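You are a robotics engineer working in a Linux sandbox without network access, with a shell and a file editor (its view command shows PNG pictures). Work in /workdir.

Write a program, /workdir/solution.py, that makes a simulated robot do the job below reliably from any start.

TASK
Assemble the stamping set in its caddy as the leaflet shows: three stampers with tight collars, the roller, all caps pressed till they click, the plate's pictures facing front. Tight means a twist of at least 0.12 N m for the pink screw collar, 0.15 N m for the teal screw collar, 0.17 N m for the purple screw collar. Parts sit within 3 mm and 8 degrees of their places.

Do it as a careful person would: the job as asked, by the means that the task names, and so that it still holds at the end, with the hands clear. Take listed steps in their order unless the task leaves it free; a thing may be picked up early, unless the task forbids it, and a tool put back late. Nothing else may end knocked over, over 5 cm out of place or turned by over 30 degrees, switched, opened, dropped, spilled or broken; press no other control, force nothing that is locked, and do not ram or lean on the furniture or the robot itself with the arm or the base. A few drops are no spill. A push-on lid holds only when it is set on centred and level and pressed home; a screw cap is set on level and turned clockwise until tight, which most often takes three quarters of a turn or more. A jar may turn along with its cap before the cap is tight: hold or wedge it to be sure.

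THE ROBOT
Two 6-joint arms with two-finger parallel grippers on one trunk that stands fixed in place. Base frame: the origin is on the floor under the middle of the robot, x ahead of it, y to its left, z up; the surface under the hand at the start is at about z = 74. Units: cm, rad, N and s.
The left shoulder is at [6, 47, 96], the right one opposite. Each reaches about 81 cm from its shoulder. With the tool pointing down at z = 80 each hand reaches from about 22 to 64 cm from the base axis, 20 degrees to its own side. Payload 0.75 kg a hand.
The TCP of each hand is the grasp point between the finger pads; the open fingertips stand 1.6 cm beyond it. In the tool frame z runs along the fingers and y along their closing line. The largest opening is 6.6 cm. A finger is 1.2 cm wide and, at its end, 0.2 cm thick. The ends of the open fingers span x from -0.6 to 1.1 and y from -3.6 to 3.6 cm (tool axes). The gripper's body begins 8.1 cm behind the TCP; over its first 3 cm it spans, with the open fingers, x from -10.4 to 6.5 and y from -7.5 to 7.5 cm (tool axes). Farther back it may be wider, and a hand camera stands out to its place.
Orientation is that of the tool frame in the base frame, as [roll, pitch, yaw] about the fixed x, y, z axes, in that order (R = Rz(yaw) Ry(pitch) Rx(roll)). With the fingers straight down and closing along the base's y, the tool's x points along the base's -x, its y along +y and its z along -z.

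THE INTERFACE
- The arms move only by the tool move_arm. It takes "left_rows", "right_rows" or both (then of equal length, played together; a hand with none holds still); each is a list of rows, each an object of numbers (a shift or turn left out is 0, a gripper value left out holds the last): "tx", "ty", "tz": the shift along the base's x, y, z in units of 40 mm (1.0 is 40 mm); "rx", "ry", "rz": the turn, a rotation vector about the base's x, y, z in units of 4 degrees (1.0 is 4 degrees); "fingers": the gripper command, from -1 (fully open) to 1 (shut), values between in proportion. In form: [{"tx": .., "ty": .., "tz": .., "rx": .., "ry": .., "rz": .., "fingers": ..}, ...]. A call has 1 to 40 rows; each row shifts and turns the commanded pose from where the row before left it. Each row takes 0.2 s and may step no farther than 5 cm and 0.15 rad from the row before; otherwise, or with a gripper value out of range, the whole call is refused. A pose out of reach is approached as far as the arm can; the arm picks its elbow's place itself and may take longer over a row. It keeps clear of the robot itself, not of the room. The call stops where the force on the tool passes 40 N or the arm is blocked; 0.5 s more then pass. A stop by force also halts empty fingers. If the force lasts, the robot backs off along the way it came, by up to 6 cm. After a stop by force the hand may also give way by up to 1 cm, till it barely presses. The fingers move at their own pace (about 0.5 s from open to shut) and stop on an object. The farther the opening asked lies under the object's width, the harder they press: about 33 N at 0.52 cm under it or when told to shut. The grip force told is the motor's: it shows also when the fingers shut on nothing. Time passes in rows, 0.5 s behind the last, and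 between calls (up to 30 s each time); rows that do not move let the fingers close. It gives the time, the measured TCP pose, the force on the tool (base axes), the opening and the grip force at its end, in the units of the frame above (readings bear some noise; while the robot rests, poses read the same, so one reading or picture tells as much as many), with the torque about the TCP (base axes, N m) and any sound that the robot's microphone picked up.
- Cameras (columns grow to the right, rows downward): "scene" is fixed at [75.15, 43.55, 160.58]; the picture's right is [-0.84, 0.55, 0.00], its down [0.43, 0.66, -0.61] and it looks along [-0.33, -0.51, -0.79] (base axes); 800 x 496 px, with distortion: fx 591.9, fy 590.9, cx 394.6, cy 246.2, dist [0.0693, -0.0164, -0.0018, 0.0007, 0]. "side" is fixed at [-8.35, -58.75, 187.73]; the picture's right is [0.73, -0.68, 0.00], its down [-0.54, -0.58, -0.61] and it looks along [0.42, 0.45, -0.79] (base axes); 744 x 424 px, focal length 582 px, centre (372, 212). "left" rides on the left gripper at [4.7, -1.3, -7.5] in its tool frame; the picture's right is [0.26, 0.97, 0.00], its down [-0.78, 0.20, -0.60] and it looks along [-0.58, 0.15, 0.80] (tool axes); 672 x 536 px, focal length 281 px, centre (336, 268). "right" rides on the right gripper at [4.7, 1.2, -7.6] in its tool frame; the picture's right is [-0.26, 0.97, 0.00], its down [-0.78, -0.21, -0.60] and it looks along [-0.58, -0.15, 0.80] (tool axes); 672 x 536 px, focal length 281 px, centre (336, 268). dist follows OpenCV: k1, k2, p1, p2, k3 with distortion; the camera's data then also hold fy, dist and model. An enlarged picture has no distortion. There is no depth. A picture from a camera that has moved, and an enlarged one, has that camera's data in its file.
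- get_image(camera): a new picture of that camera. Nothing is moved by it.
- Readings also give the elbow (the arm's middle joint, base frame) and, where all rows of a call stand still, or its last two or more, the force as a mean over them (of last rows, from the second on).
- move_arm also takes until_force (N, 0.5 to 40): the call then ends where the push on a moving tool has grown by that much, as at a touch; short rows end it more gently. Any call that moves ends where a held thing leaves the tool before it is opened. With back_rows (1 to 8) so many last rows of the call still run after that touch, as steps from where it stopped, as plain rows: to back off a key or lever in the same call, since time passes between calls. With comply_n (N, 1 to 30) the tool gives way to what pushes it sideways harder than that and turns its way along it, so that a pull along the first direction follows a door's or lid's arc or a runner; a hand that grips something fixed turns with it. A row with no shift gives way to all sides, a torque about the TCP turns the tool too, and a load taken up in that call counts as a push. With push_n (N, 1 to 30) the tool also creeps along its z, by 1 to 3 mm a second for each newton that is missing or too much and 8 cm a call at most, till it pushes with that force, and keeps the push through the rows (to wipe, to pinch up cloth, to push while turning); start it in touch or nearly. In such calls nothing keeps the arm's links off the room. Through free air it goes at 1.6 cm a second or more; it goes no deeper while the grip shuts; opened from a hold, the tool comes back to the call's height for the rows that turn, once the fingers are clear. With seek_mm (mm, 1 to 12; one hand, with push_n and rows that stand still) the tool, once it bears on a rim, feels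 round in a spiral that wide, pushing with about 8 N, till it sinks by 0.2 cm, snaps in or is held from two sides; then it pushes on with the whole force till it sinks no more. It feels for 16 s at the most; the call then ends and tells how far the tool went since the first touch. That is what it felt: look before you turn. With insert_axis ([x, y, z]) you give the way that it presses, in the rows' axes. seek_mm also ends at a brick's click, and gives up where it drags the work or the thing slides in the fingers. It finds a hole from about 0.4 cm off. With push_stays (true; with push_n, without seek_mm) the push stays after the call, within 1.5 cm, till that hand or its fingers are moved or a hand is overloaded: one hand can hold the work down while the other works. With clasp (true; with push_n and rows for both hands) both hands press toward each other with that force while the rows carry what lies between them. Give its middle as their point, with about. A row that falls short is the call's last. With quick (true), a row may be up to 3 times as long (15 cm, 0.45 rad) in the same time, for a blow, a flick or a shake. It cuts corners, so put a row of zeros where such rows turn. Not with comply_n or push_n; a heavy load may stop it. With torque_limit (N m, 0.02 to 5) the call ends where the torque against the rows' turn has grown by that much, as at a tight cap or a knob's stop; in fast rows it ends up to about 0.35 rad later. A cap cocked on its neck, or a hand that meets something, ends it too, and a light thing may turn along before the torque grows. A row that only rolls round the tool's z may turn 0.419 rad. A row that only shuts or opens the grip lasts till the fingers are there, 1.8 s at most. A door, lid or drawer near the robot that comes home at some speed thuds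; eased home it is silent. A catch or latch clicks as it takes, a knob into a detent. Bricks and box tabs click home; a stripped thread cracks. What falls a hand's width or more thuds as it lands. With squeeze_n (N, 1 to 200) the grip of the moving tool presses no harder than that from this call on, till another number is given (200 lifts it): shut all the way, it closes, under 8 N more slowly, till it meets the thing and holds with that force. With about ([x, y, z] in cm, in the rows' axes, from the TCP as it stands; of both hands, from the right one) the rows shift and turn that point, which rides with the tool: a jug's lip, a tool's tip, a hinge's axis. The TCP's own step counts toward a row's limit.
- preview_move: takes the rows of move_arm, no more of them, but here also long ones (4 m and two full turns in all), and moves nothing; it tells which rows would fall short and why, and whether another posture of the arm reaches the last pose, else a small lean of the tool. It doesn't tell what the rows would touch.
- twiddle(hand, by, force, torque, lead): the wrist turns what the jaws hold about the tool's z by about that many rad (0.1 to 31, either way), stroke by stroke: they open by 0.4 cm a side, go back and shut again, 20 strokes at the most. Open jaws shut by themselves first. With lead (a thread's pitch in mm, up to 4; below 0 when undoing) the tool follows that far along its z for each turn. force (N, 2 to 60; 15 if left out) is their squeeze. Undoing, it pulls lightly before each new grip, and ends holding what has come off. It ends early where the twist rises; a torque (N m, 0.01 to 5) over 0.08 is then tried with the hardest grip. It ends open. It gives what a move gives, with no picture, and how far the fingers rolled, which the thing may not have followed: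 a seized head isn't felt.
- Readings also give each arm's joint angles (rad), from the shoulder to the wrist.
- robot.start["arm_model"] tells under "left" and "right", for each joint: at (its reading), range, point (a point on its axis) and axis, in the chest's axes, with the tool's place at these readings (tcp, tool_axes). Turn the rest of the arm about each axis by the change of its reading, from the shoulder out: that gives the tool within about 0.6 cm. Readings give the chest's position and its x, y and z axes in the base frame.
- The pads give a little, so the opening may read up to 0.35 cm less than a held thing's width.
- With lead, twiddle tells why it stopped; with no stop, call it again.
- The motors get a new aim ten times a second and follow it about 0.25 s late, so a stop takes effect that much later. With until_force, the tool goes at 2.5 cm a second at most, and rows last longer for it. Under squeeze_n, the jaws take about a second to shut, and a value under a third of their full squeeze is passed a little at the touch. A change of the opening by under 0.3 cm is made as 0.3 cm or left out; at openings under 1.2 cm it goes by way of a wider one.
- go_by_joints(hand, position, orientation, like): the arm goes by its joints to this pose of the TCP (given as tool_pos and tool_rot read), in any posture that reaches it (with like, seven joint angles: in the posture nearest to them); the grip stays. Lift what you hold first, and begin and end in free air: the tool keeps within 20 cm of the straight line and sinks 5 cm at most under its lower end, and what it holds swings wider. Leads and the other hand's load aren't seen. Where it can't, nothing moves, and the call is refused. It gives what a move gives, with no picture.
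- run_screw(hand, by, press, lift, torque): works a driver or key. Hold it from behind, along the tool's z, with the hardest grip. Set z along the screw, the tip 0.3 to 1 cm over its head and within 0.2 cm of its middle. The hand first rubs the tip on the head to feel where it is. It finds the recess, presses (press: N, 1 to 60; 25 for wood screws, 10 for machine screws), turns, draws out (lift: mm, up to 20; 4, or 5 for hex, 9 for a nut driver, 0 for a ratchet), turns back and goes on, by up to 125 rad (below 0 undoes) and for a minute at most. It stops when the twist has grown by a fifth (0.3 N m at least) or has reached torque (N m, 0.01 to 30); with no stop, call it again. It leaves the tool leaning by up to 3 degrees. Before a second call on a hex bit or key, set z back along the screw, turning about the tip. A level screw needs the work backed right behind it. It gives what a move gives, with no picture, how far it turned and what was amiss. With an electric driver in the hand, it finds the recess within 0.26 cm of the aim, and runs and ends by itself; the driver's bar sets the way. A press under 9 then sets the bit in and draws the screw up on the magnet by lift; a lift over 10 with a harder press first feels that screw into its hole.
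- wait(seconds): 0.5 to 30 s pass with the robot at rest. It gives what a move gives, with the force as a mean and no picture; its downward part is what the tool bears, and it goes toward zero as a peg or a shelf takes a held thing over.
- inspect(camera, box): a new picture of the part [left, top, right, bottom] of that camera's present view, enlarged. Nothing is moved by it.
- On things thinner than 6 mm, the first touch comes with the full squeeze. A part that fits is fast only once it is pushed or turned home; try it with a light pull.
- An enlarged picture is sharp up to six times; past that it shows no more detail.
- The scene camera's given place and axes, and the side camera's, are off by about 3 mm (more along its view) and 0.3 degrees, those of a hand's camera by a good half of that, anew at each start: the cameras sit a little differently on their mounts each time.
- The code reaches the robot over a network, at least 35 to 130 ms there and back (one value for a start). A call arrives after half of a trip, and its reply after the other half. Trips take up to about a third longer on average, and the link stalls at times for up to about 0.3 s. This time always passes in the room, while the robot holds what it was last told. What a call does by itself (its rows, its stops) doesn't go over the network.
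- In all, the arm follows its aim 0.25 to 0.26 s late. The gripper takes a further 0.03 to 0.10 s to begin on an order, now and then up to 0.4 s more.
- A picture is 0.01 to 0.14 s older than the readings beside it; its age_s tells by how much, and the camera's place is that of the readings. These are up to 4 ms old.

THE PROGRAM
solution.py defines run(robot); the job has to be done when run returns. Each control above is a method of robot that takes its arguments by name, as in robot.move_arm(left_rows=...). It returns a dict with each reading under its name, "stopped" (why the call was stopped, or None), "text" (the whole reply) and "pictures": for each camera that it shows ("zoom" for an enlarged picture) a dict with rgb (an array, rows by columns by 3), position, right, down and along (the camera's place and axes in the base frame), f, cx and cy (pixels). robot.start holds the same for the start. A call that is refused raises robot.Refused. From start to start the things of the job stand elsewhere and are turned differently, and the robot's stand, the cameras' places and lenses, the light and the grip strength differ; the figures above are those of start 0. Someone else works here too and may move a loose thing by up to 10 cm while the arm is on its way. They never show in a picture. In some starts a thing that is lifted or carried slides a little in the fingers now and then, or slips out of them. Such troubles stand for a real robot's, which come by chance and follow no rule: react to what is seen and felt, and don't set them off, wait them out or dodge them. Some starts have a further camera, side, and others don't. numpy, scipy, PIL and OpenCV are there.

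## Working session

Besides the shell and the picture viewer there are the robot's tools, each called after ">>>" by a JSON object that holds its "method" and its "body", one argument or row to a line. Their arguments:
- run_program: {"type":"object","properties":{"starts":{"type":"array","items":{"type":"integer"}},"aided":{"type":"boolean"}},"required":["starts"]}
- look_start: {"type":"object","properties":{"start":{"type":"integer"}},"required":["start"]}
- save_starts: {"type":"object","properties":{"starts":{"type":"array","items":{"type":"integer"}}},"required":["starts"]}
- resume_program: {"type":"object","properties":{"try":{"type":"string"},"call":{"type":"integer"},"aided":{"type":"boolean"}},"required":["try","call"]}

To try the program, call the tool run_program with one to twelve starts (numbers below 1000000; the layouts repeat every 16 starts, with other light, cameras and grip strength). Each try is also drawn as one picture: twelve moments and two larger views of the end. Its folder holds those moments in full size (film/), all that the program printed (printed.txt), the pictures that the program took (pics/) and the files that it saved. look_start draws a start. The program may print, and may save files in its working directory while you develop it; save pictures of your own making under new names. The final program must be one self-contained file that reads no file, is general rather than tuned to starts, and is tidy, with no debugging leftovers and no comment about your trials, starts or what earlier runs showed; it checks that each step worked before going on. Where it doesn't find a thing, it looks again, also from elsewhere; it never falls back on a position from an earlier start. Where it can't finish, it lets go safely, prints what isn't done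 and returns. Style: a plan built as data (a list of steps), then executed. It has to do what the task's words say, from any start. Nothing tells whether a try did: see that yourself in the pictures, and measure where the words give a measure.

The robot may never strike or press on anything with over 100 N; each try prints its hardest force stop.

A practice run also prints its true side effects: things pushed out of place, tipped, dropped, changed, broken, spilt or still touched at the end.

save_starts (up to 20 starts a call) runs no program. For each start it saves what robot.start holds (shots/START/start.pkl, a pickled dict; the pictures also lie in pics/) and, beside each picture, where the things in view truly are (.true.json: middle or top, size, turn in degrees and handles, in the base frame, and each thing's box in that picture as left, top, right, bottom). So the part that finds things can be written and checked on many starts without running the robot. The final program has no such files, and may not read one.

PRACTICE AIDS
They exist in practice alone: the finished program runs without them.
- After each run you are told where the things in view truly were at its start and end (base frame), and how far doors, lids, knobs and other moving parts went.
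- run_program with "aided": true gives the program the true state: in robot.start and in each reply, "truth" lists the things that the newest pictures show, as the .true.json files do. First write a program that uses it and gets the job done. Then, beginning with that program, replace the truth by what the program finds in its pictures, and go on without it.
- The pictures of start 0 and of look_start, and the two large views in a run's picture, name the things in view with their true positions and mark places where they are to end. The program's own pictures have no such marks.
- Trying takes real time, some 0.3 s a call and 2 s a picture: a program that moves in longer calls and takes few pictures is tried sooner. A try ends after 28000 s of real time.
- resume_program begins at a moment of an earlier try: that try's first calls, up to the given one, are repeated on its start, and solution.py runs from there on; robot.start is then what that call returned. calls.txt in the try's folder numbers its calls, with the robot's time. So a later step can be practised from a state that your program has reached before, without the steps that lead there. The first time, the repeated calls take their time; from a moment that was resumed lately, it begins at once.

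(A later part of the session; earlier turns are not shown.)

```bash
cd /workdir && cat src/40_parts.py src/45_scene.py
```

```text
# ---------------------------------------------------------------- the parts
# A part's frame lies in the middle of its underside, z along its axis.

RING_POINTS = 48


def ring(radius, height, count=RING_POINTS, phase=0.0):
    return radius * compass(phase + np.arange(count) * 2 * np.pi / count) + height * Z


def frustum(low, low_radius, high, high_radius=None):
    return np.r_[ring(low_radius, low), ring(low_radius if high_radius is None else high_radius, high)]


@dataclass
class Grip:
    """Where the pads may close on a part, the width there and a dislike of it.

    The pads' middle may lie aside along the part's y, or stay short of its axis; they may come askew.
    """
    height: float
    width: float
    cost: float = 0.0
    aside: float = 0.0
    short: float = 0.0
    skew: float = 0.0


@dataclass
class Shape:
    """A stack of convex pieces, from the bottom up.

    Rims (height, radius, which way they face) show inside its outline; rests are the tilts,
    in degrees, at which it stays put on a table; symmetry is the least spin that changes nothing.
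    """
    kind: str
    colour: str
    height: float
    pieces: list
    rims: list
    grips: list
    rests: tuple
    symmetry: float = 0.0
    bore: float = 0.0

    def __post_init__(self):
        self.points = np.concatenate(self.pieces)
        self.radius = norm(self.points[:, :2], axis=1).max()
        self.middle, self.extent = Z * self.height / 2, np.hypot(self.radius, self.height / 2)
        self.spans = np.array([(p[:, 2].min(), p[:, 2].max(), norm(p[:, :2], axis=1).max()) for p in self.pieces])

    def middle_at(self, pose):
        return pose[..., :3, 3] + pose[..., :3, 2] * self.height / 2

    def alike(self, first, second):
        """Whether two poses are much the same."""
        return norm(self.middle_at(first) - self.middle_at(second)) < 1.5 and first[:3, 2] @ second[:3, 2] > 0.9

    def carry_along(self, tool, before, after):
        """A tool pose moved with the part from one measurement to the next; spin about its axis does not count."""
        if self.kind == 'plate':
            return after @ inv(before) @ tool
        tilting = turn(unit(np.cross(before[:3, 2], after[:3, 2])), angle_between(before[:3, 2], after[:3, 2]))
        return shift(self.middle_at(after)) @ tilting @ shift(-self.middle_at(before)) @ tool

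    def resting(self, spot, tilt, yaw):
        """The pose in which it rests on this spot with its top leaning toward the yaw."""
        leaning = turn(Z, yaw) @ turn(Y, tilt) @ shift(-self.middle)
        return shift(spot - apply(leaning, self.points)[:, 2].min() * Z) @ leaning


def barrel_shape(colour, radius):
    corner, waist = (radius - 0.2) / np.cos(np.pi / 6), radius - 0.31
    pieces = [np.r_[ring(corner, 0.07, 6, np.pi / 6), ring(corner, 1.57, 6, np.pi / 6)], frustum(1.57, waist, 2.8),
              frustum(2.8, waist, 3.92, radius), frustum(3.92, radius, 5.1)]
    return Shape('barrel', colour, 5.2, pieces, [(5.1, radius - 0.195, 1)],
                 [Grip(4.4, 2 * radius), Grip(0.9, 2 * radius - 0.2, 4.0)], (0, 87, 180), np.pi / 3)


def jelly_shape(radius):
    body = radius - 0.2
    pieces = [frustum(0.08, radius, 0.79), frustum(0.79, body, 2.08), frustum(2.08, body, 2.33, 0.67 * body),
              frustum(2.33, 0.67 * body, 2.5, 0.1 * body)]
    return Shape('jelly', 'pale', 2.5, pieces, [(0.79, radius, 1), (0.79, body, 1), (2.08, body, 1)],
                 [Grip(1.93, 2 * body), Grip(1.6, 2 * body, 0.7, short=0.35)], (0, 99, 180))


def collar_shape(colour, radius):
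    pieces = [frustum(0.01, radius, 1.11), frustum(1.11, radius - 0.505, 1.57)]
    return Shape('collar', colour, 1.6, pieces, [(1.57, radius - 0.795, 1), (0.01, radius - 0.28, -1)],
                 [Grip(0.95, 2 * radius), Grip(1.1, 2 * radius, 0.5), Grip(0.55, 2 * radius, 2.0, short=0.25)],
                 (0, 90, 180), bore=radius - 0.795)


def cap_shape(colour, radius, height, bore):
    body = np.r_[frustum(0.02, radius, height - 0.12), ring(radius - 0.13, height)]
    grips = [Grip(h, 2 * radius, 2 * abs(h - 0.65 * height)) for h in (1.05, 1.3)] + [Grip(0.45 * height, 2 * radius, 2.0, short=0.3)]
    return Shape('cap', colour, height, [body], [(0.02, bore, -1)], grips, (0, 90, 180))


def plate_shape():
    """The plate's blue back; the thin, pale picture layer on its front is left out."""
    corners = [ring(0.4, 0, 16)[:, [2, 0, 1]] + [x, y, z]
               for x, y, z in itertools.product((-0.05, 0.1), (-2.6, 2.6), (0.4, 5.6))]
    return Shape('plate', 'blue', 6.0, [np.concatenate(corners)], [],
                 [Grip(5.2, 0.2, 0.25 * abs(side), side) for side in (-2.0, -0.8, 0.8, 2.0)],
                 (90, 270), 2 * np.pi)


def all_shapes():
    shapes = {}
    for colour, radius in (('pink', 1.3), ('teal', 1.7), ('purple', 2.1)):
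        shapes[colour + ' barrel'] = barrel_shape(colour, radius)
        shapes[colour + ' jelly'] = jelly_shape(radius - 0.295)
        shapes[colour + ' collar'] = collar_shape(colour, radius + 0.32)
        shapes[colour + ' cap'] = cap_shape(colour, radius + 0.155, 1.97, radius - 0.1)
    handle = [np.r_[ring(0.75, 0.0), frustum(0.15, 0.895, 5.6)], frustum(5.6, 1.9, 5.9),
              np.r_[frustum(5.9, 0.795, 10.55), ring(0.6, 10.75)], frustum(10.75, 0.39, 11.56)]
    shapes['handle'] = Shape('handle', 'yellow', 11.6, handle, [],
                             [Grip(7.4, 1.6), Grip(8.6, 1.6, 0.5), Grip(3.4, 1.8, 1.0)], (0, 80, 103))
    shapes['roll'] = Shape('roll', 'pale', 4.8, [frustum(0.02, 1.8, 4.78)], [(4.78, 0.95, 1), (0.02, 0.95, -1)],
                           [Grip(2.6, 3.6), Grip(3.6, 3.6, 0.4)], (0, 90), bore=0.95)
    shapes['end cap'] = cap_shape('yellow', 1.495, 1.2, 0.5)
    shapes['plate'] = plate_shape()
    return shapes


SHAPES = all_shapes()


def outlines(view, shape, pose):
    """Each piece's outline in the picture: its corners in space and in pixels."""
    result = []
    for piece in shape.pieces:
        points = apply(pose, piece)
        pixels = view.project(points)
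        order = cv2.convexHull(pixels.astype(np.float32), returnPoints=False)[:, 0]
        result.append((points[order], pixels[order]))
    return result


def depth_inside(corners, pixels):
    """How far the pixels lie inside a convex outline."""
    inward = unit(np.roll(corners, -1, 0) - corners)[:, ::-1] * [-1, 1]
    return (pixels @ inward.T - (corners * inward).sum(1)).min(1)


def part_edges(shape, spacing=3.0):
    """The edge model of a part: its outline and the rims that face the camera."""
    def model(view, pose):
        hulls = outlines(view, shape, pose)
        eye_height = apply(inv(pose), view.eye[None])[0, 2]
        step = max(spacing, view.scale(pose[:3, 3]) * 0.1)
        points, normals, style = [], [], []
        for index, (corners, pixels) in enumerate(hulls):
            sides = np.roll(pixels, -1, 0) - pixels
            run = np.r_[0, np.cumsum(norm(sides, axis=1))]
            places = np.arange(step / 2, run[-1], step)
            side = np.searchsorted(run, places) - 1
            share = ((places - run[side]) / (run[side + 1] - run[side]))[:, None]
            along = corners[side] * (1 - share) + np.roll(corners, -1, 0)[side] * share
            outward = unit(sides[side])[:, ::-1] * [1, -1]
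            beside = view.project(along) + outward
            free = np.ones(len(side), bool)
            for other, (_, outline) in enumerate(hulls):
                if other != index:
                    free &= depth_inside(outline, beside) < -0.3
            points.append(along[free])
            normals.append(outward[free])
            style.append(np.full(free.sum(), OUTLINE))
        for height, radius, facing in shape.rims:
            if (eye_height - height) * facing > 0.3 * norm(view.eye - pose[:3, 3]):
                rim = apply(pose, ring(radius, height, 32))
                outward = rim - apply(pose, height * Z[None])
                points.append(rim)
                normals.append(picture_normals(view, rim, np.cross(pose[:3, 2], outward), outward))
                style.append(np.full(len(rim), CREASE))
        return Edges(np.concatenate(points), np.concatenate(normals), np.concatenate(style), shape.colour)
    return model


# ---------------------------------------------------------------- the scene

# Fixtures in the caddy's frame: middle and half sizes.
BOARD_TOP = -CADDY_HEIGHT
CADDY_BOX = (np.array([0, 0, BOARD_TOP / 2]), np.r_[CADDY_HALF, CADDY_HEIGHT / 2])
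BOARD_BOX = (np.r_[BOARD_MIDDLE, BOARD_TOP - BOARD_HEIGHT / 2], np.r_[BOARD_HALF, BOARD_HEIGHT / 2])
PLATE_HOLDER = (np.array([-16.1, -9.5, BOARD_TOP + 0.7]), np.array([1.2, 4.0, 0.7]))
HANDLE_BLOCK = (np.array([5.5, -27.5, BOARD_TOP + 1.0]), np.array([1.8, 1.8, 1.0]))
ROBOT_BENCH = (shift([0, 0, 60]), np.array([20.5, 100, 23.5]))
BOX_CORNERS = np.array(list(itertools.product((-1, 1), repeat=3)))


def outside_distance(excess):
    return norm(np.maximum(excess, 0), axis=-1) + np.minimum(excess.max(-1), 0)


def box_distance(pose, half, points):
    return outside_distance(np.abs((points - pose[:3, 3]) @ pose[:3, :3]) - half)


def shape_distance(shape, pose, points):
    if shape.kind == 'plate':
        return box_distance(pose @ shift(shape.middle), np.abs(shape.points - shape.middle).max(0), points)
    local = (points - pose[:3, 3]) @ pose[:3, :3]
    out, up = norm(local[..., :2], axis=-1), local[..., 2]
    return np.min([outside_distance(np.stack([out - radius, np.maximum(low - up, up - high)], -1))
                   for low, high, radius in shape.spans], 0)


@dataclass(eq=False)
class Part:
    """A part, where it was last seen (None if lost) and how surely, and whether it is in its place.

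    Its berths are the poses, off the ground or in a holder, in which it may be expected.
    One that has tumbled is as likely to lie any way up.
    """
    name: str
    shape: Shape
    pose: np.ndarray = None
    score: float = 0.0
    placed: bool = False
    tumbled: bool = False
    berths: list = field(default_factory=list)

    @property
    def middle(self):
        return self.shape.middle_at(self.pose)

    def expect_at(self, pose):
        self.berths = [berth for berth in self.berths if not self.shape.alike(berth, pose)] + [pose]


class Scene:
    """The caddy, the board (in the frame that the caddy had at first), the leaflet and the parts."""

    def __init__(self, caddy):
        self.caddy, self.board, self.leaflet = caddy, caddy, None
        self.parts = {name: Part(name, shape) for name, shape in SHAPES.items()}
        self.parts['plate'].berths.append(caddy @ shift(np.r_[PLATE_HOLDER[0][:2], BOARD_TOP]))

    def fixture(self, box):
        return (self.caddy if box is CADDY_BOX else self.board) @ shift(box[0]), box[1]

    def slide_caddy(self, pose):
        """Takes note that the caddy has slid, with what stands in it."""
        moved = make_pose(np.r_[pose[:2, 3], self.caddy[2, 3]], set_upright(pose))
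        for part in self.standing():
            if part.placed:
                part.pose = moved @ inv(self.caddy) @ part.pose
        self.caddy = moved

    def standing(self, but=()):
        return [part for part in self.parts.values() if part.pose is not None and part not in but]

    def inset(self, box, point):
        """How far a point lies inside a fixture, seen from above."""
        pose, half = self.fixture(box)
        return (half - np.abs((point - pose[:3, 3]) @ pose[:3, :3]))[..., :2].min(-1)

    def ground(self, point):
        """The spot under a point on the caddy, the board or the table."""
        drop = (0.0 if self.inset(CADDY_BOX, point) > 0 else CADDY_HEIGHT if self.inset(BOARD_BOX, point) > 0
                else CADDY_HEIGHT + BOARD_HEIGHT)
        return np.r_[point[:2], self.caddy[2, 3] - drop]

    def to_holders(self, point):
        return min(box_distance(*self.fixture(box), point) for box in (PLATE_HOLDER, HANDLE_BLOCK))

    def leaflet_box(self):
        leaning = self.leaflet @ turn(Y, LEAFLET_LEAN) @ shift([0.5, 0, 15])
        return leaning, np.array([0.6, LEAFLET_HALF + 0.5, 15])

    def over_ground(self, points, stack=()):
        """Distances to the table, the board, the caddy and the parts of this stack."""
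        distances = [points[..., 2] - self.caddy[2, 3] + CADDY_HEIGHT + BOARD_HEIGHT]
        distances += [box_distance(*self.fixture(box), points) for box in (CADDY_BOX, BOARD_BOX)]
        return np.min(distances + [shape_distance(part.shape, part.pose, points) for part in stack], 0)

    def to_obstacles(self, points, but=(), far=3.0):
        """Distances, up to far, to everything that stands on the ground."""
        distances = np.full(points.shape[:-1], far)
        boxes = [self.fixture(PLATE_HOLDER), self.fixture(HANDLE_BLOCK), ROBOT_BENCH]
        for box in boxes + ([] if self.leaflet is None else [self.leaflet_box()]):
            distances = np.minimum(distances, box_distance(*box, points))
        for part in self.standing(but):
            near = ((points - part.middle) ** 2).sum(-1) < (part.shape.extent + far) ** 2
            distances[near] = np.minimum(distances[near], shape_distance(part.shape, part.pose, points[near]))
        return distances

    def cover(self, view, parts, margin, mask):
        for part in parts:
            for piece in part.shape.pieces:
                view.hide(apply(part.pose, piece), margin * view.scale(part.middle) + 1, mask)

    def cover_box(self, view, box, margin, mask, value=0):
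        pose, half = box
        view.hide(apply(pose, BOX_CORNERS * (half + margin)), 0, mask, value)

    def mark_zones(self, view):
        """Numbers the things that lie behind the parts in a view."""
        if self.leaflet is not None:
            self.cover_box(view, self.leaflet_box(), 0, view.zones, LEAFLET_ZONE)
        for zone, box in enumerate((BOARD_BOX, PLATE_HOLDER, HANDLE_BLOCK, CADDY_BOX), BOARD_ZONE):
            self.cover_box(view, self.fixture(box), 0, view.zones, zone)
```

```bash
cd /workdir && cat src/46_find.py; cat dev/ed.py dev/lg.py
```

```text
# ---------------------------------------------------------------- finding parts

SURE_SCORE, FAIR_SCORE, LEAST_SCORE = 0.75, 0.58, 0.42


@dataclass
class Sighting:
    """A fitted pose, how well it explains the picture in all, and the share of its edges that showed."""
    pose: np.ndarray
    score: float
    support: float = 0.0


def fill(mask, view, points, value):
    corners = cv2.convexHull(np.clip(view.project(points), -1e3, 1e4).astype(np.float32))
    return cv2.fillConvexPoly(mask, np.round(corners * 16).astype(np.int32), value, cv2.LINE_8, 4)


def silhouette(view, shape, pose):
    """The pixels in which a part shows its colour."""
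    mask = np.zeros_like(view.clear)
    for piece in shape.pieces:
        fill(mask, view, apply(pose, piece), 1)
    if shape.bore:
        ends = [fill(np.zeros_like(mask), view, apply(pose, ring(shape.bore, height)), 1) for height in (0.3, shape.height)]
        mask &= 1 - (ends[0] & ends[1])
    if shape.kind == 'plate' and apply(inv(pose), view.eye[None])[0, 0] < -0.1:
        face = (shape.points[shape.points[:, 0] < 0] - shape.middle) * [1, 0.97, 0.97] + shape.middle
        fill(mask, view, apply(pose, face), 0)
    return mask


def template(view, shape, pose):
    """Weights that give the mean inside a part's silhouette less the mean just round it.

    Of a clear jelly that stands upright, the flange's top and the dome show best and count most.
    """
    inside = silhouette(view, shape, pose)
    width = 2 * int(0.45 * view.fineness) + 1
    around = cv2.dilate(inside, cv2.getStructuringElement(cv2.MORPH_ELLIPSE, (width, width))) - inside
    if shape.kind == 'jelly' and pose[2, 2] > 0.9:
        for (height, radius, _), weight in zip(shape.rims, (3, 1, 3)):
            fill(inside, view, apply(pose, ring(radius, height)), weight)
    return (inside / max(inside.sum(), 1) - around / max(around.sum(), 1)).astype(np.float32)


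def overlap(view, shape, pose, unlike):
    """How well a part's colour fills its silhouette and, where unlike things lie behind, ends there: 1 at best."""
    weights, evidence = template(view, shape, pose) * view.clear, view.evidence(shape.colour)
    inside, around = np.maximum(weights, 0), np.maximum(-weights, 0) * unlike
    return (inside * evidence).sum() / max(inside.sum(), 0.4) - (around * evidence).sum() / max(around.sum(), 0.4)


def slide_to_match(view, shape, pose, reach):
    """Slides a part level, by up to reach, to where its silhouette matches best."""
    weights = template(view, shape, pose)
    left, top, width, height = cv2.boundingRect((weights != 0).astype(np.uint8))
    if not width:
        return Sighting(pose, -1.0)
    steps = int(reach * view.fineness)
    evidence = np.where(view.clear, view.evidence(shape.colour), np.float32(0.35))
    evidence = np.pad(evidence, steps)[top:top + height + 2 * steps, left:left + width + 2 * steps]
    scores = cv2.matchTemplate(evidence, weights[top:top + height, left:left + width], cv2.TM_CCORR)
    _, score, _, best = cv2.minMaxLoc(scores)
    middle = shape.middle_at(pose)
    return Sighting(shift(view.on_level(view.project(middle) + np.array(best) - steps, middle[2]) - middle) @ pose, score)


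def fit_plate(view, shape, pose, freedom, pivot):
    """Fits the plate by its blue face and rim as a whole, since it is too thin to show two edges."""
    def placed(amounts):
        return nudge(shift(pivot), freedom @ amounts) @ shift(-pivot) @ pose

    def blurred(image, width):
        return cv2.GaussianBlur(image * near, (0, 0), max(width * view.fineness, 0.7))

    def likeness(amounts, seen, width):
        drawn = blurred(silhouette(view, shape, placed(amounts)), width)
        return (drawn * seen).sum() ** 2 / ((drawn ** 2).sum() * (seen ** 2).sum() + 1.0)

    near = np.zeros_like(view.clear)
    view.hide(apply(pose, shape.points), 2.0 * view.fineness, near, 1)
    near = (near * view.clear).astype(np.float32)
    random, best, spread = np.random.default_rng(0), np.zeros(freedom.shape[1]), np.eye(freedom.shape[1])
    for width in (0.3, 0.25, 0.2, 0.15, 0.1, 0.08, 0.06, 0.06):
        seen = blurred(view.evidence(shape.colour), width)
        trials = np.r_[best[None], best + random.standard_normal((60, len(best))) @ spread.T]
        scores = np.array([likeness(amounts, seen, width) - 0.004 * amounts @ amounts for amounts in trials])
        elite = trials[np.argsort(-scores)[:10]]
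        best, spread = elite[0], np.linalg.cholesky(np.cov(elite.T) + 0.004 * np.eye(len(best)))
    return Sighting(placed(best), scores.max(), scores.max())


class Finder:
    """Measures the parts' poses in views of the scene."""

    def __init__(self, scene):
        self.scene = scene

    def window(self, view, part, point, half, fineness):
        """A crop about a point in which the known things in front of it are blanked."""
        crop = view.crop(point, half, fineness)
        self.scene.mark_zones(crop)
        in_front = [other for other in self.scene.standing([part])
                    if norm(other.middle - view.eye) < norm(point - view.eye) and norm((other.middle - point)[:2]) > 1.5]
        self.scene.cover(crop, in_front, 0.1, crop.clear)
        return crop

    def close_window(self, view, part, pose):
        shape = part.shape
        return self.window(view, part, shape.middle_at(pose), shape.extent + 2.5, 24)

    def unlike(self, crop, part):
        """The pixels in which no other known thing has the part's colour."""
        mask, colour = np.ones_like(crop.clear), part.shape.colour
        self.scene.cover(crop, [other for other in self.scene.standing([part]) if other.shape.colour == colour], 0.1, mask)
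        if part.shape.kind == 'barrel':
            crop.hide(apply(self.scene.caddy, np.r_[SOCKETS[colour], 0] + ring(SOCKET_SIZES[colour] * 1.15, 0, 6, np.pi / 6)), 1, mask)
        return mask

    def edges_in_scene(self, part, unlike):
        """The edge model of a part, less what is hidden and with due regard to things of its colour."""
        caddy, others, outline = self.scene.caddy, self.scene.standing([part]), part_edges(part.shape)

        def model(view, pose):
            edges = outline(view, pose)
            shown = (edges.points[:, 2] > caddy[2, 3] + 0.15) | (self.scene.inset(CADDY_BOX, edges.points) < 0)
            rays = edges.points[:, None] + unit(view.eye - edges.points)[:, None] * np.arange(0.15, 8, 0.3)[:, None]
            for other in others:
                if norm((other.middle - part.shape.middle_at(pose))[:2]) < 2:
                    shown &= shape_distance(other.shape, other.pose, rays).min(1) > 0.04
            beside = view.sample(unlike, view.project(edges.points) + 3 * edges.normals)
            style = np.where(beside, edges.style, CREASE)
            return Edges(edges.points[shown], edges.normals[shown], style[shown], edges.colour)
        return model

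    def showing_plate(self, shape, pose):
        """The plate less what is sunk in a slot."""
        foot = pose[:3, 3]
        tops = [self.scene.fixture(box)[0][2, 3] + box[1][2] for box in (PLATE_HOLDER, CADDY_BOX)
                if self.scene.inset(box, foot) > 0 and pose[2, 2] > 0.9]
        sunk = np.clip(max(tops, default=foot[2]) - foot[2], 0, 2)
        return replace(shape, pieces=[np.maximum(shape.points, [-np.inf, -np.inf, sunk])])

    def refine(self, crop, part, pose, freedom, reach, pivot=None):
        """Fits a part that may be off the pose by reach cm, and scores the fit."""
        shape = part.shape
        pivot = shape.middle_at(pose) if pivot is None else pivot
        if shape.kind == 'plate':
            return fit_plate(crop, self.showing_plate(shape, pose), pose, freedom, pivot)
        finest = max(2.0, 0.08 * crop.fineness)
        reaches = [r for r in reach * crop.fineness * 0.65 ** np.arange(6) if r > finest] + [finest] * 2
        unlike = self.unlike(crop, part)
        fit = fit_edges([crop], self.edges_in_scene(part, unlike), pose, freedom, reaches, pivot)
        support = fit.support * min(1.0, fit.count / 25)
        return Sighting(fit.pose, 0.5 * support + 0.5 * overlap(crop, shape, fit.pose, unlike), support)

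    def rest_freedom(self, part, pose):
        """How far a resting part may be off a pose; more where it may lean on the board's edge."""
        middle = part.shape.middle_at(pose)
        leaning = min(abs(self.scene.inset(box, middle)) for box in (BOARD_BOX, CADDY_BOX)) < part.shape.radius + 1
        lying = abs(pose[2, 2]) < 0.7
        tilt = 0.12 if leaning else 0.04 if lying else 0.015
        return np.diag([0.5, 0.5, 0.35 if leaning else 0.12, tilt, tilt, 0.25])

    def rests(self, shape, point):
        """The ways in which a part may rest at a point, in groups that look alike."""
        spot = self.scene.ground(point)
        groups = []
        for tilt in rad(shape.rests):
            period = shape.symmetry if abs(np.cos(tilt)) > 0.9 else 2 * np.pi
            groups.append([shape.resting(spot, tilt, yaw) for yaw in np.arange(0, max(period - 0.01, 0.01), rad(15))])
        if abs(self.scene.inset(BOARD_BOX, spot)) < shape.radius + 0.5:
            inward = np.diff(self.scene.inset(BOARD_BOX, spot + 0.01 * np.array([[-X, X], [-Y, Y], [Z, Z]])))[:, 0]
            foot = np.r_[spot[:2], self.scene.caddy[2, 3] + BOARD_TOP - BOARD_HEIGHT / 2]
            over_edge = shift(foot) @ turn(unit(np.cross(inward, Z)), BOARD_HEIGHT / (1.6 * shape.radius)) @ shift(-spot)
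            groups.append([over_edge @ pose for pose in groups[0]])
        return groups

    def fit_standing(self, view, part, pose, play=1.0):
        """Fits a part that should stand in this pose in a slot or on a stack, with the play that it has there."""
        foot = np.r_[pose[:2, 3], min(pose[2, 3] + 0.7, self.scene.caddy[2, 3] - 1.2)]
        freedom = np.diag([0.05, 0.05, 0.04, 0.02, 0.02, 0.03 * (part.shape.kind == 'barrel')]) * play
        if part.shape.kind == 'plate':
            freedom = np.diag([0.15, 0.15, 0.1, 0.025, 0.06, 0.012]) * play ** 0.5
        return self.refine(self.close_window(view, part, pose), part, pose, freedom, 0.3 * play ** 0.5, foot)

    def fit_berthed(self, view, part, berth):
        """Fits a part in a berth, where it may also sit askew."""
        straight = self.fit_standing(view, part, berth)
        if straight.score > SURE_SCORE and part.shape.kind != 'plate':
            return straight
        freedom = np.diag([0.4, 0.4, 0.4, 0.15, 0.15, 0.2 * bool(part.shape.symmetry)])
        askew = self.refine(self.close_window(view, part, berth), part, shift(0.3 * Z) @ berth, freedom, 1.0)
        askew.score -= 0.08
        return max(straight, askew, key=lambda s: s.score)

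    def fit_wedged(self, view, plate, seat):
        """Fits the plate in its slot, where it may be home, hang on one corner or lean either way."""
        starts = [leaning_in_slot(seat, side * lean, depth) for side in (-1, 1) for lean, depth in ((9, 1.0), (20, 0.7), (34, 0.55))]
        starts += [seat @ shift(corner) @ turn(X, -0.05 * corner[1]) @ shift(-corner) for corner in (-3 * Y, 3 * Y)]
        sightings = [self.fit_standing(view, plate, start) for start in [seat] + starts]
        return max(sightings, key=lambda s: s.score + 0.015 * (s is sightings[0]))

    def fit_resting(self, view, part, pose, reach):
        """Fits a loose part near a pose; one that is not upright has to fit the better."""
        for berth in part.berths:
            if part.shape.alike(berth, pose):
                return self.fit_berthed(view, part, berth)
        crop = self.close_window(view, part, pose)
        pose = slide_to_match(crop, part.shape, pose, reach).pose
        sighting = self.refine(crop, part, pose, self.rest_freedom(part, pose), 0.45)
        if not part.tumbled:
            sighting.score -= 0.0 if pose[2, 2] > 0.9 else 0.03 if pose[2, 2] > -0.9 else 0.08
        if self.scene.to_holders(part.shape.middle_at(sighting.pose)) < 0.4:
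            sighting.score = 0.0
        return sighting

    def identify(self, view, part, point, reach, thorough=False):
        """The best sighting of a loose part within reach of a point."""
        shape = part.shape
        coarse = self.window(view, part, point, shape.extent + reach + 2.5, 9)
        starts = []
        for group in self.rests(shape, point):
            matches = sorted((slide_to_match(coarse, shape, pose, reach) for pose in group), key=lambda s: -s.score)
            starts += matches[:1] + [s for s in matches if s.pose[:3, 2] @ matches[0].pose[:3, 2] < -0.5][:1]
            starts += matches[1:4] if thorough and len(group) == 4 else []
        least = max(0.2, max(start.score for start in starts) - (0.3 if thorough else 0.15))
        sightings = [Sighting(None, 0.0)] + [self.fit_berthed(view, part, berth) for berth in part.berths
                                             if thorough and norm(shape.middle_at(berth) - point) < reach + 1]
        for start in starts:
            if start.score > least:
                middle = shape.middle_at(start.pose)
                pose = shift(self.settle(view, middle, self.scene.ground(point)[2]) - middle) @ start.pose
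                sightings.append(self.fit_resting(view, part, pose, 0.6))
        return max(sightings, key=lambda s: s.score)

    def settle(self, view, middle, assumed):
        """Moves a point along its ray, if the ground under it is not at the assumed height."""
        for drop in (CADDY_HEIGHT, CADDY_HEIGHT + BOARD_HEIGHT, 0.0):
            height = self.scene.caddy[2, 3] - drop
            moved = view.on_level(view.project(middle), middle[2] + height - assumed)
            if abs(self.scene.ground(moved)[2] - height) < 0.01:
                return moved
        return middle

    def seeds(self, view, colour):
        """Spots on and about the board where something of this colour may be."""
        scene, fineness = self.scene, 5
        free = view.clear.copy()
        scene.cover(view, scene.standing(), 0.3, free)
        if colour == 'pale':
            for box in (PLATE_HOLDER, HANDLE_BLOCK):
                scene.cover_box(view, scene.fixture(box), 0.2, free)
        for colour_in_socket, socket in SOCKETS.items():
            view.hide(apply(scene.caddy, np.r_[socket, 0] + ring(1.2 * SOCKET_SIZES[colour_in_socket], 0)), 1, free)
        if scene.leaflet is not None:
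            scene.cover_box(view, scene.leaflet_box(), -0.3, free)
        x, y = np.meshgrid(np.arange(-28, 26, 1 / fineness), np.arange(-47, 47, 1 / fineness), indexing='ij')
        spots = apply(scene.board, np.dstack([x, y, np.full_like(x, BOARD_TOP + 1.2)]))
        pixels = view.project(spots)
        rgb = cv2.GaussianBlur(view.rgb, (0, 0), max(0.3, 0.4 * view.scale(scene.caddy[:3, 3]) / fineness))
        inside = (pixels.clip(0, np.array(rgb.shape[1::-1]) - 1.0))
        usable = view.sample(free, pixels) * (view.local(spots)[..., 2] > 2) * (spots[..., 0] > ROBOT_BENCH[1][0])
        chart = Image(view.sample(rgb, inside), fineness)
        scene.mark_zones(view)
        chart.clear, chart.zones = usable.astype(np.uint8), view.zones[tuple(np.moveaxis(inside.astype(int), 2, 0)[::-1])]
        evidence = chart.evidence(colour) * usable
        blobs = cv2.GaussianBlur(evidence, (0, 0), 0.8 * fineness) - cv2.GaussianBlur(evidence, (0, 0), 3 * fineness)
        peaks = (blobs == cv2.dilate(blobs, np.ones((5 * fineness, 5 * fineness)))) & (blobs > (0.05 if colour == 'blue' else 0.14))
        return spots[peaks][np.argsort(-blobs[peaks])][:8]

    @staticmethod
    def best_views(views, shape, pose):
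        """The three views, at most, that show a place best."""
        points, middle = apply(pose, shape.points[::5]), shape.middle_at(pose)
        merits = [view.sample(view.clear, view.project(points)).mean() ** 6 * min(view.scale(middle), 25) for view in views]
        return [views[index] for index in np.argsort(merits)[::-1][:3] if merits[index] >= min(5, max(merits))]

    def confirm(self, views, part, pose):
        """A sighting as the views that show its place best judge it together."""
        sightings = [self.fit_resting(view, part, pose, 0.8) for view in self.best_views(views, part.shape, pose)]
        sightings.sort(key=lambda s: -s.score)
        return Sighting(sightings[0].pose, np.average([s.score for s in sightings], weights=(3, 2, 1)[:len(sightings)]))

    def judge(self, views, part):
        """How well a part that has been put in its place shows there."""
        return max(self.fit_standing(view, part, part.pose, 2.0).score for view in self.best_views(views, part.shape, part.pose))

    def search(self, view_groups, parts):
        """Looks for lost parts; later groups of views are searched only for what is still in doubt."""
        views = [view for group in view_groups for view in group]
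        for colour in (*HUES, 'blue', 'pale'):
            options = {part: [] for part in parts if part.shape.colour == colour}
            for group in view_groups:
                options = {part: known for part, known in options.items() if part.pose is None or part.score < SURE_SCORE}
                for part in options:
                    part.pose = None
                seeds = [(view, seed) for view in group if options for seed in self.seeds(view, colour)]
                for part, known in options.items():
                    found = [self.identify(view, part, seed, 1.5 + 0.35 * part.shape.height) for view, seed in seeds]
                    found += [Sighting(berth, 1.0) for berth in part.berths]
                    for sighting in sorted(found, key=lambda s: -s.score)[:6]:
                        if sighting.score > LEAST_SCORE and not any(part.shape.alike(sighting.pose, s.pose) for s in known):
                            known.append(self.confirm(views, part, sighting.pose))
                self.share_out(options)

    def share_out(self, options):
        """Gives each part one of its sightings at most, no two in one place, for the highest total score."""
        def clash(first, second):
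            return any(shape_distance(a, pose_a, b.middle_at(pose_b)) < 0.8
                       for (a, pose_a), (b, pose_b) in ((first, second), (second, first)))

        def total(choice):
            chosen = [(part.shape, sighting.pose) for part, sighting in zip(options, choice) if sighting]
            if any(clash(*pair) for pair in itertools.combinations(chosen, 2)):
                return -1.0
            return sum(sighting.score - LEAST_SCORE for sighting in choice if sighting)

        taken = [(part.shape, part.pose) for part in self.scene.standing(options) if not part.placed]
        shortlists = []
        for part, known in options.items():
            free = [s for s in known if not any(clash((part.shape, s.pose), other) for other in taken
                                                if other[0].colour == part.shape.colour)]
            shortlists.append([None] + sorted(free, key=lambda s: -s.score)[:4])
        for part, sighting in zip(options, max(itertools.product(*shortlists), key=total)):
            if sighting:
                part.pose, part.score = sighting.pose, sighting.score


def sub(path,a,b,n=1):
    path='/workdir/src/'+path if not path.startswith('/') else path
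    s=open(path).read(); assert a in s,(path,a); open(path,'w').write(s.replace(a,b,n))
def between(path,a,b,new):
    path='/workdir/src/'+path if not path.startswith('/') else path
    s=open(path).read(); i=s.index(a); j=s.index(b,i) if b else len(s); open(path,'w').write(s[:i]+new+s[j:])
import sys,re
# lg.py RUN START FROM TO : log lines between call numbers
run,st,a,b=sys.argv[1],sys.argv[2],int(sys.argv[3]),int(sys.argv[4])
n=0
for l in open(f'/workdir/runs/{run}_start{st}/log.txt'):
    m=re.search(r'#(\d+)',l)
    if m: n=int(m.group(1))
    if a<=n<=b: print(re.sub(r' +',' ',l.rstrip())[:190])
```

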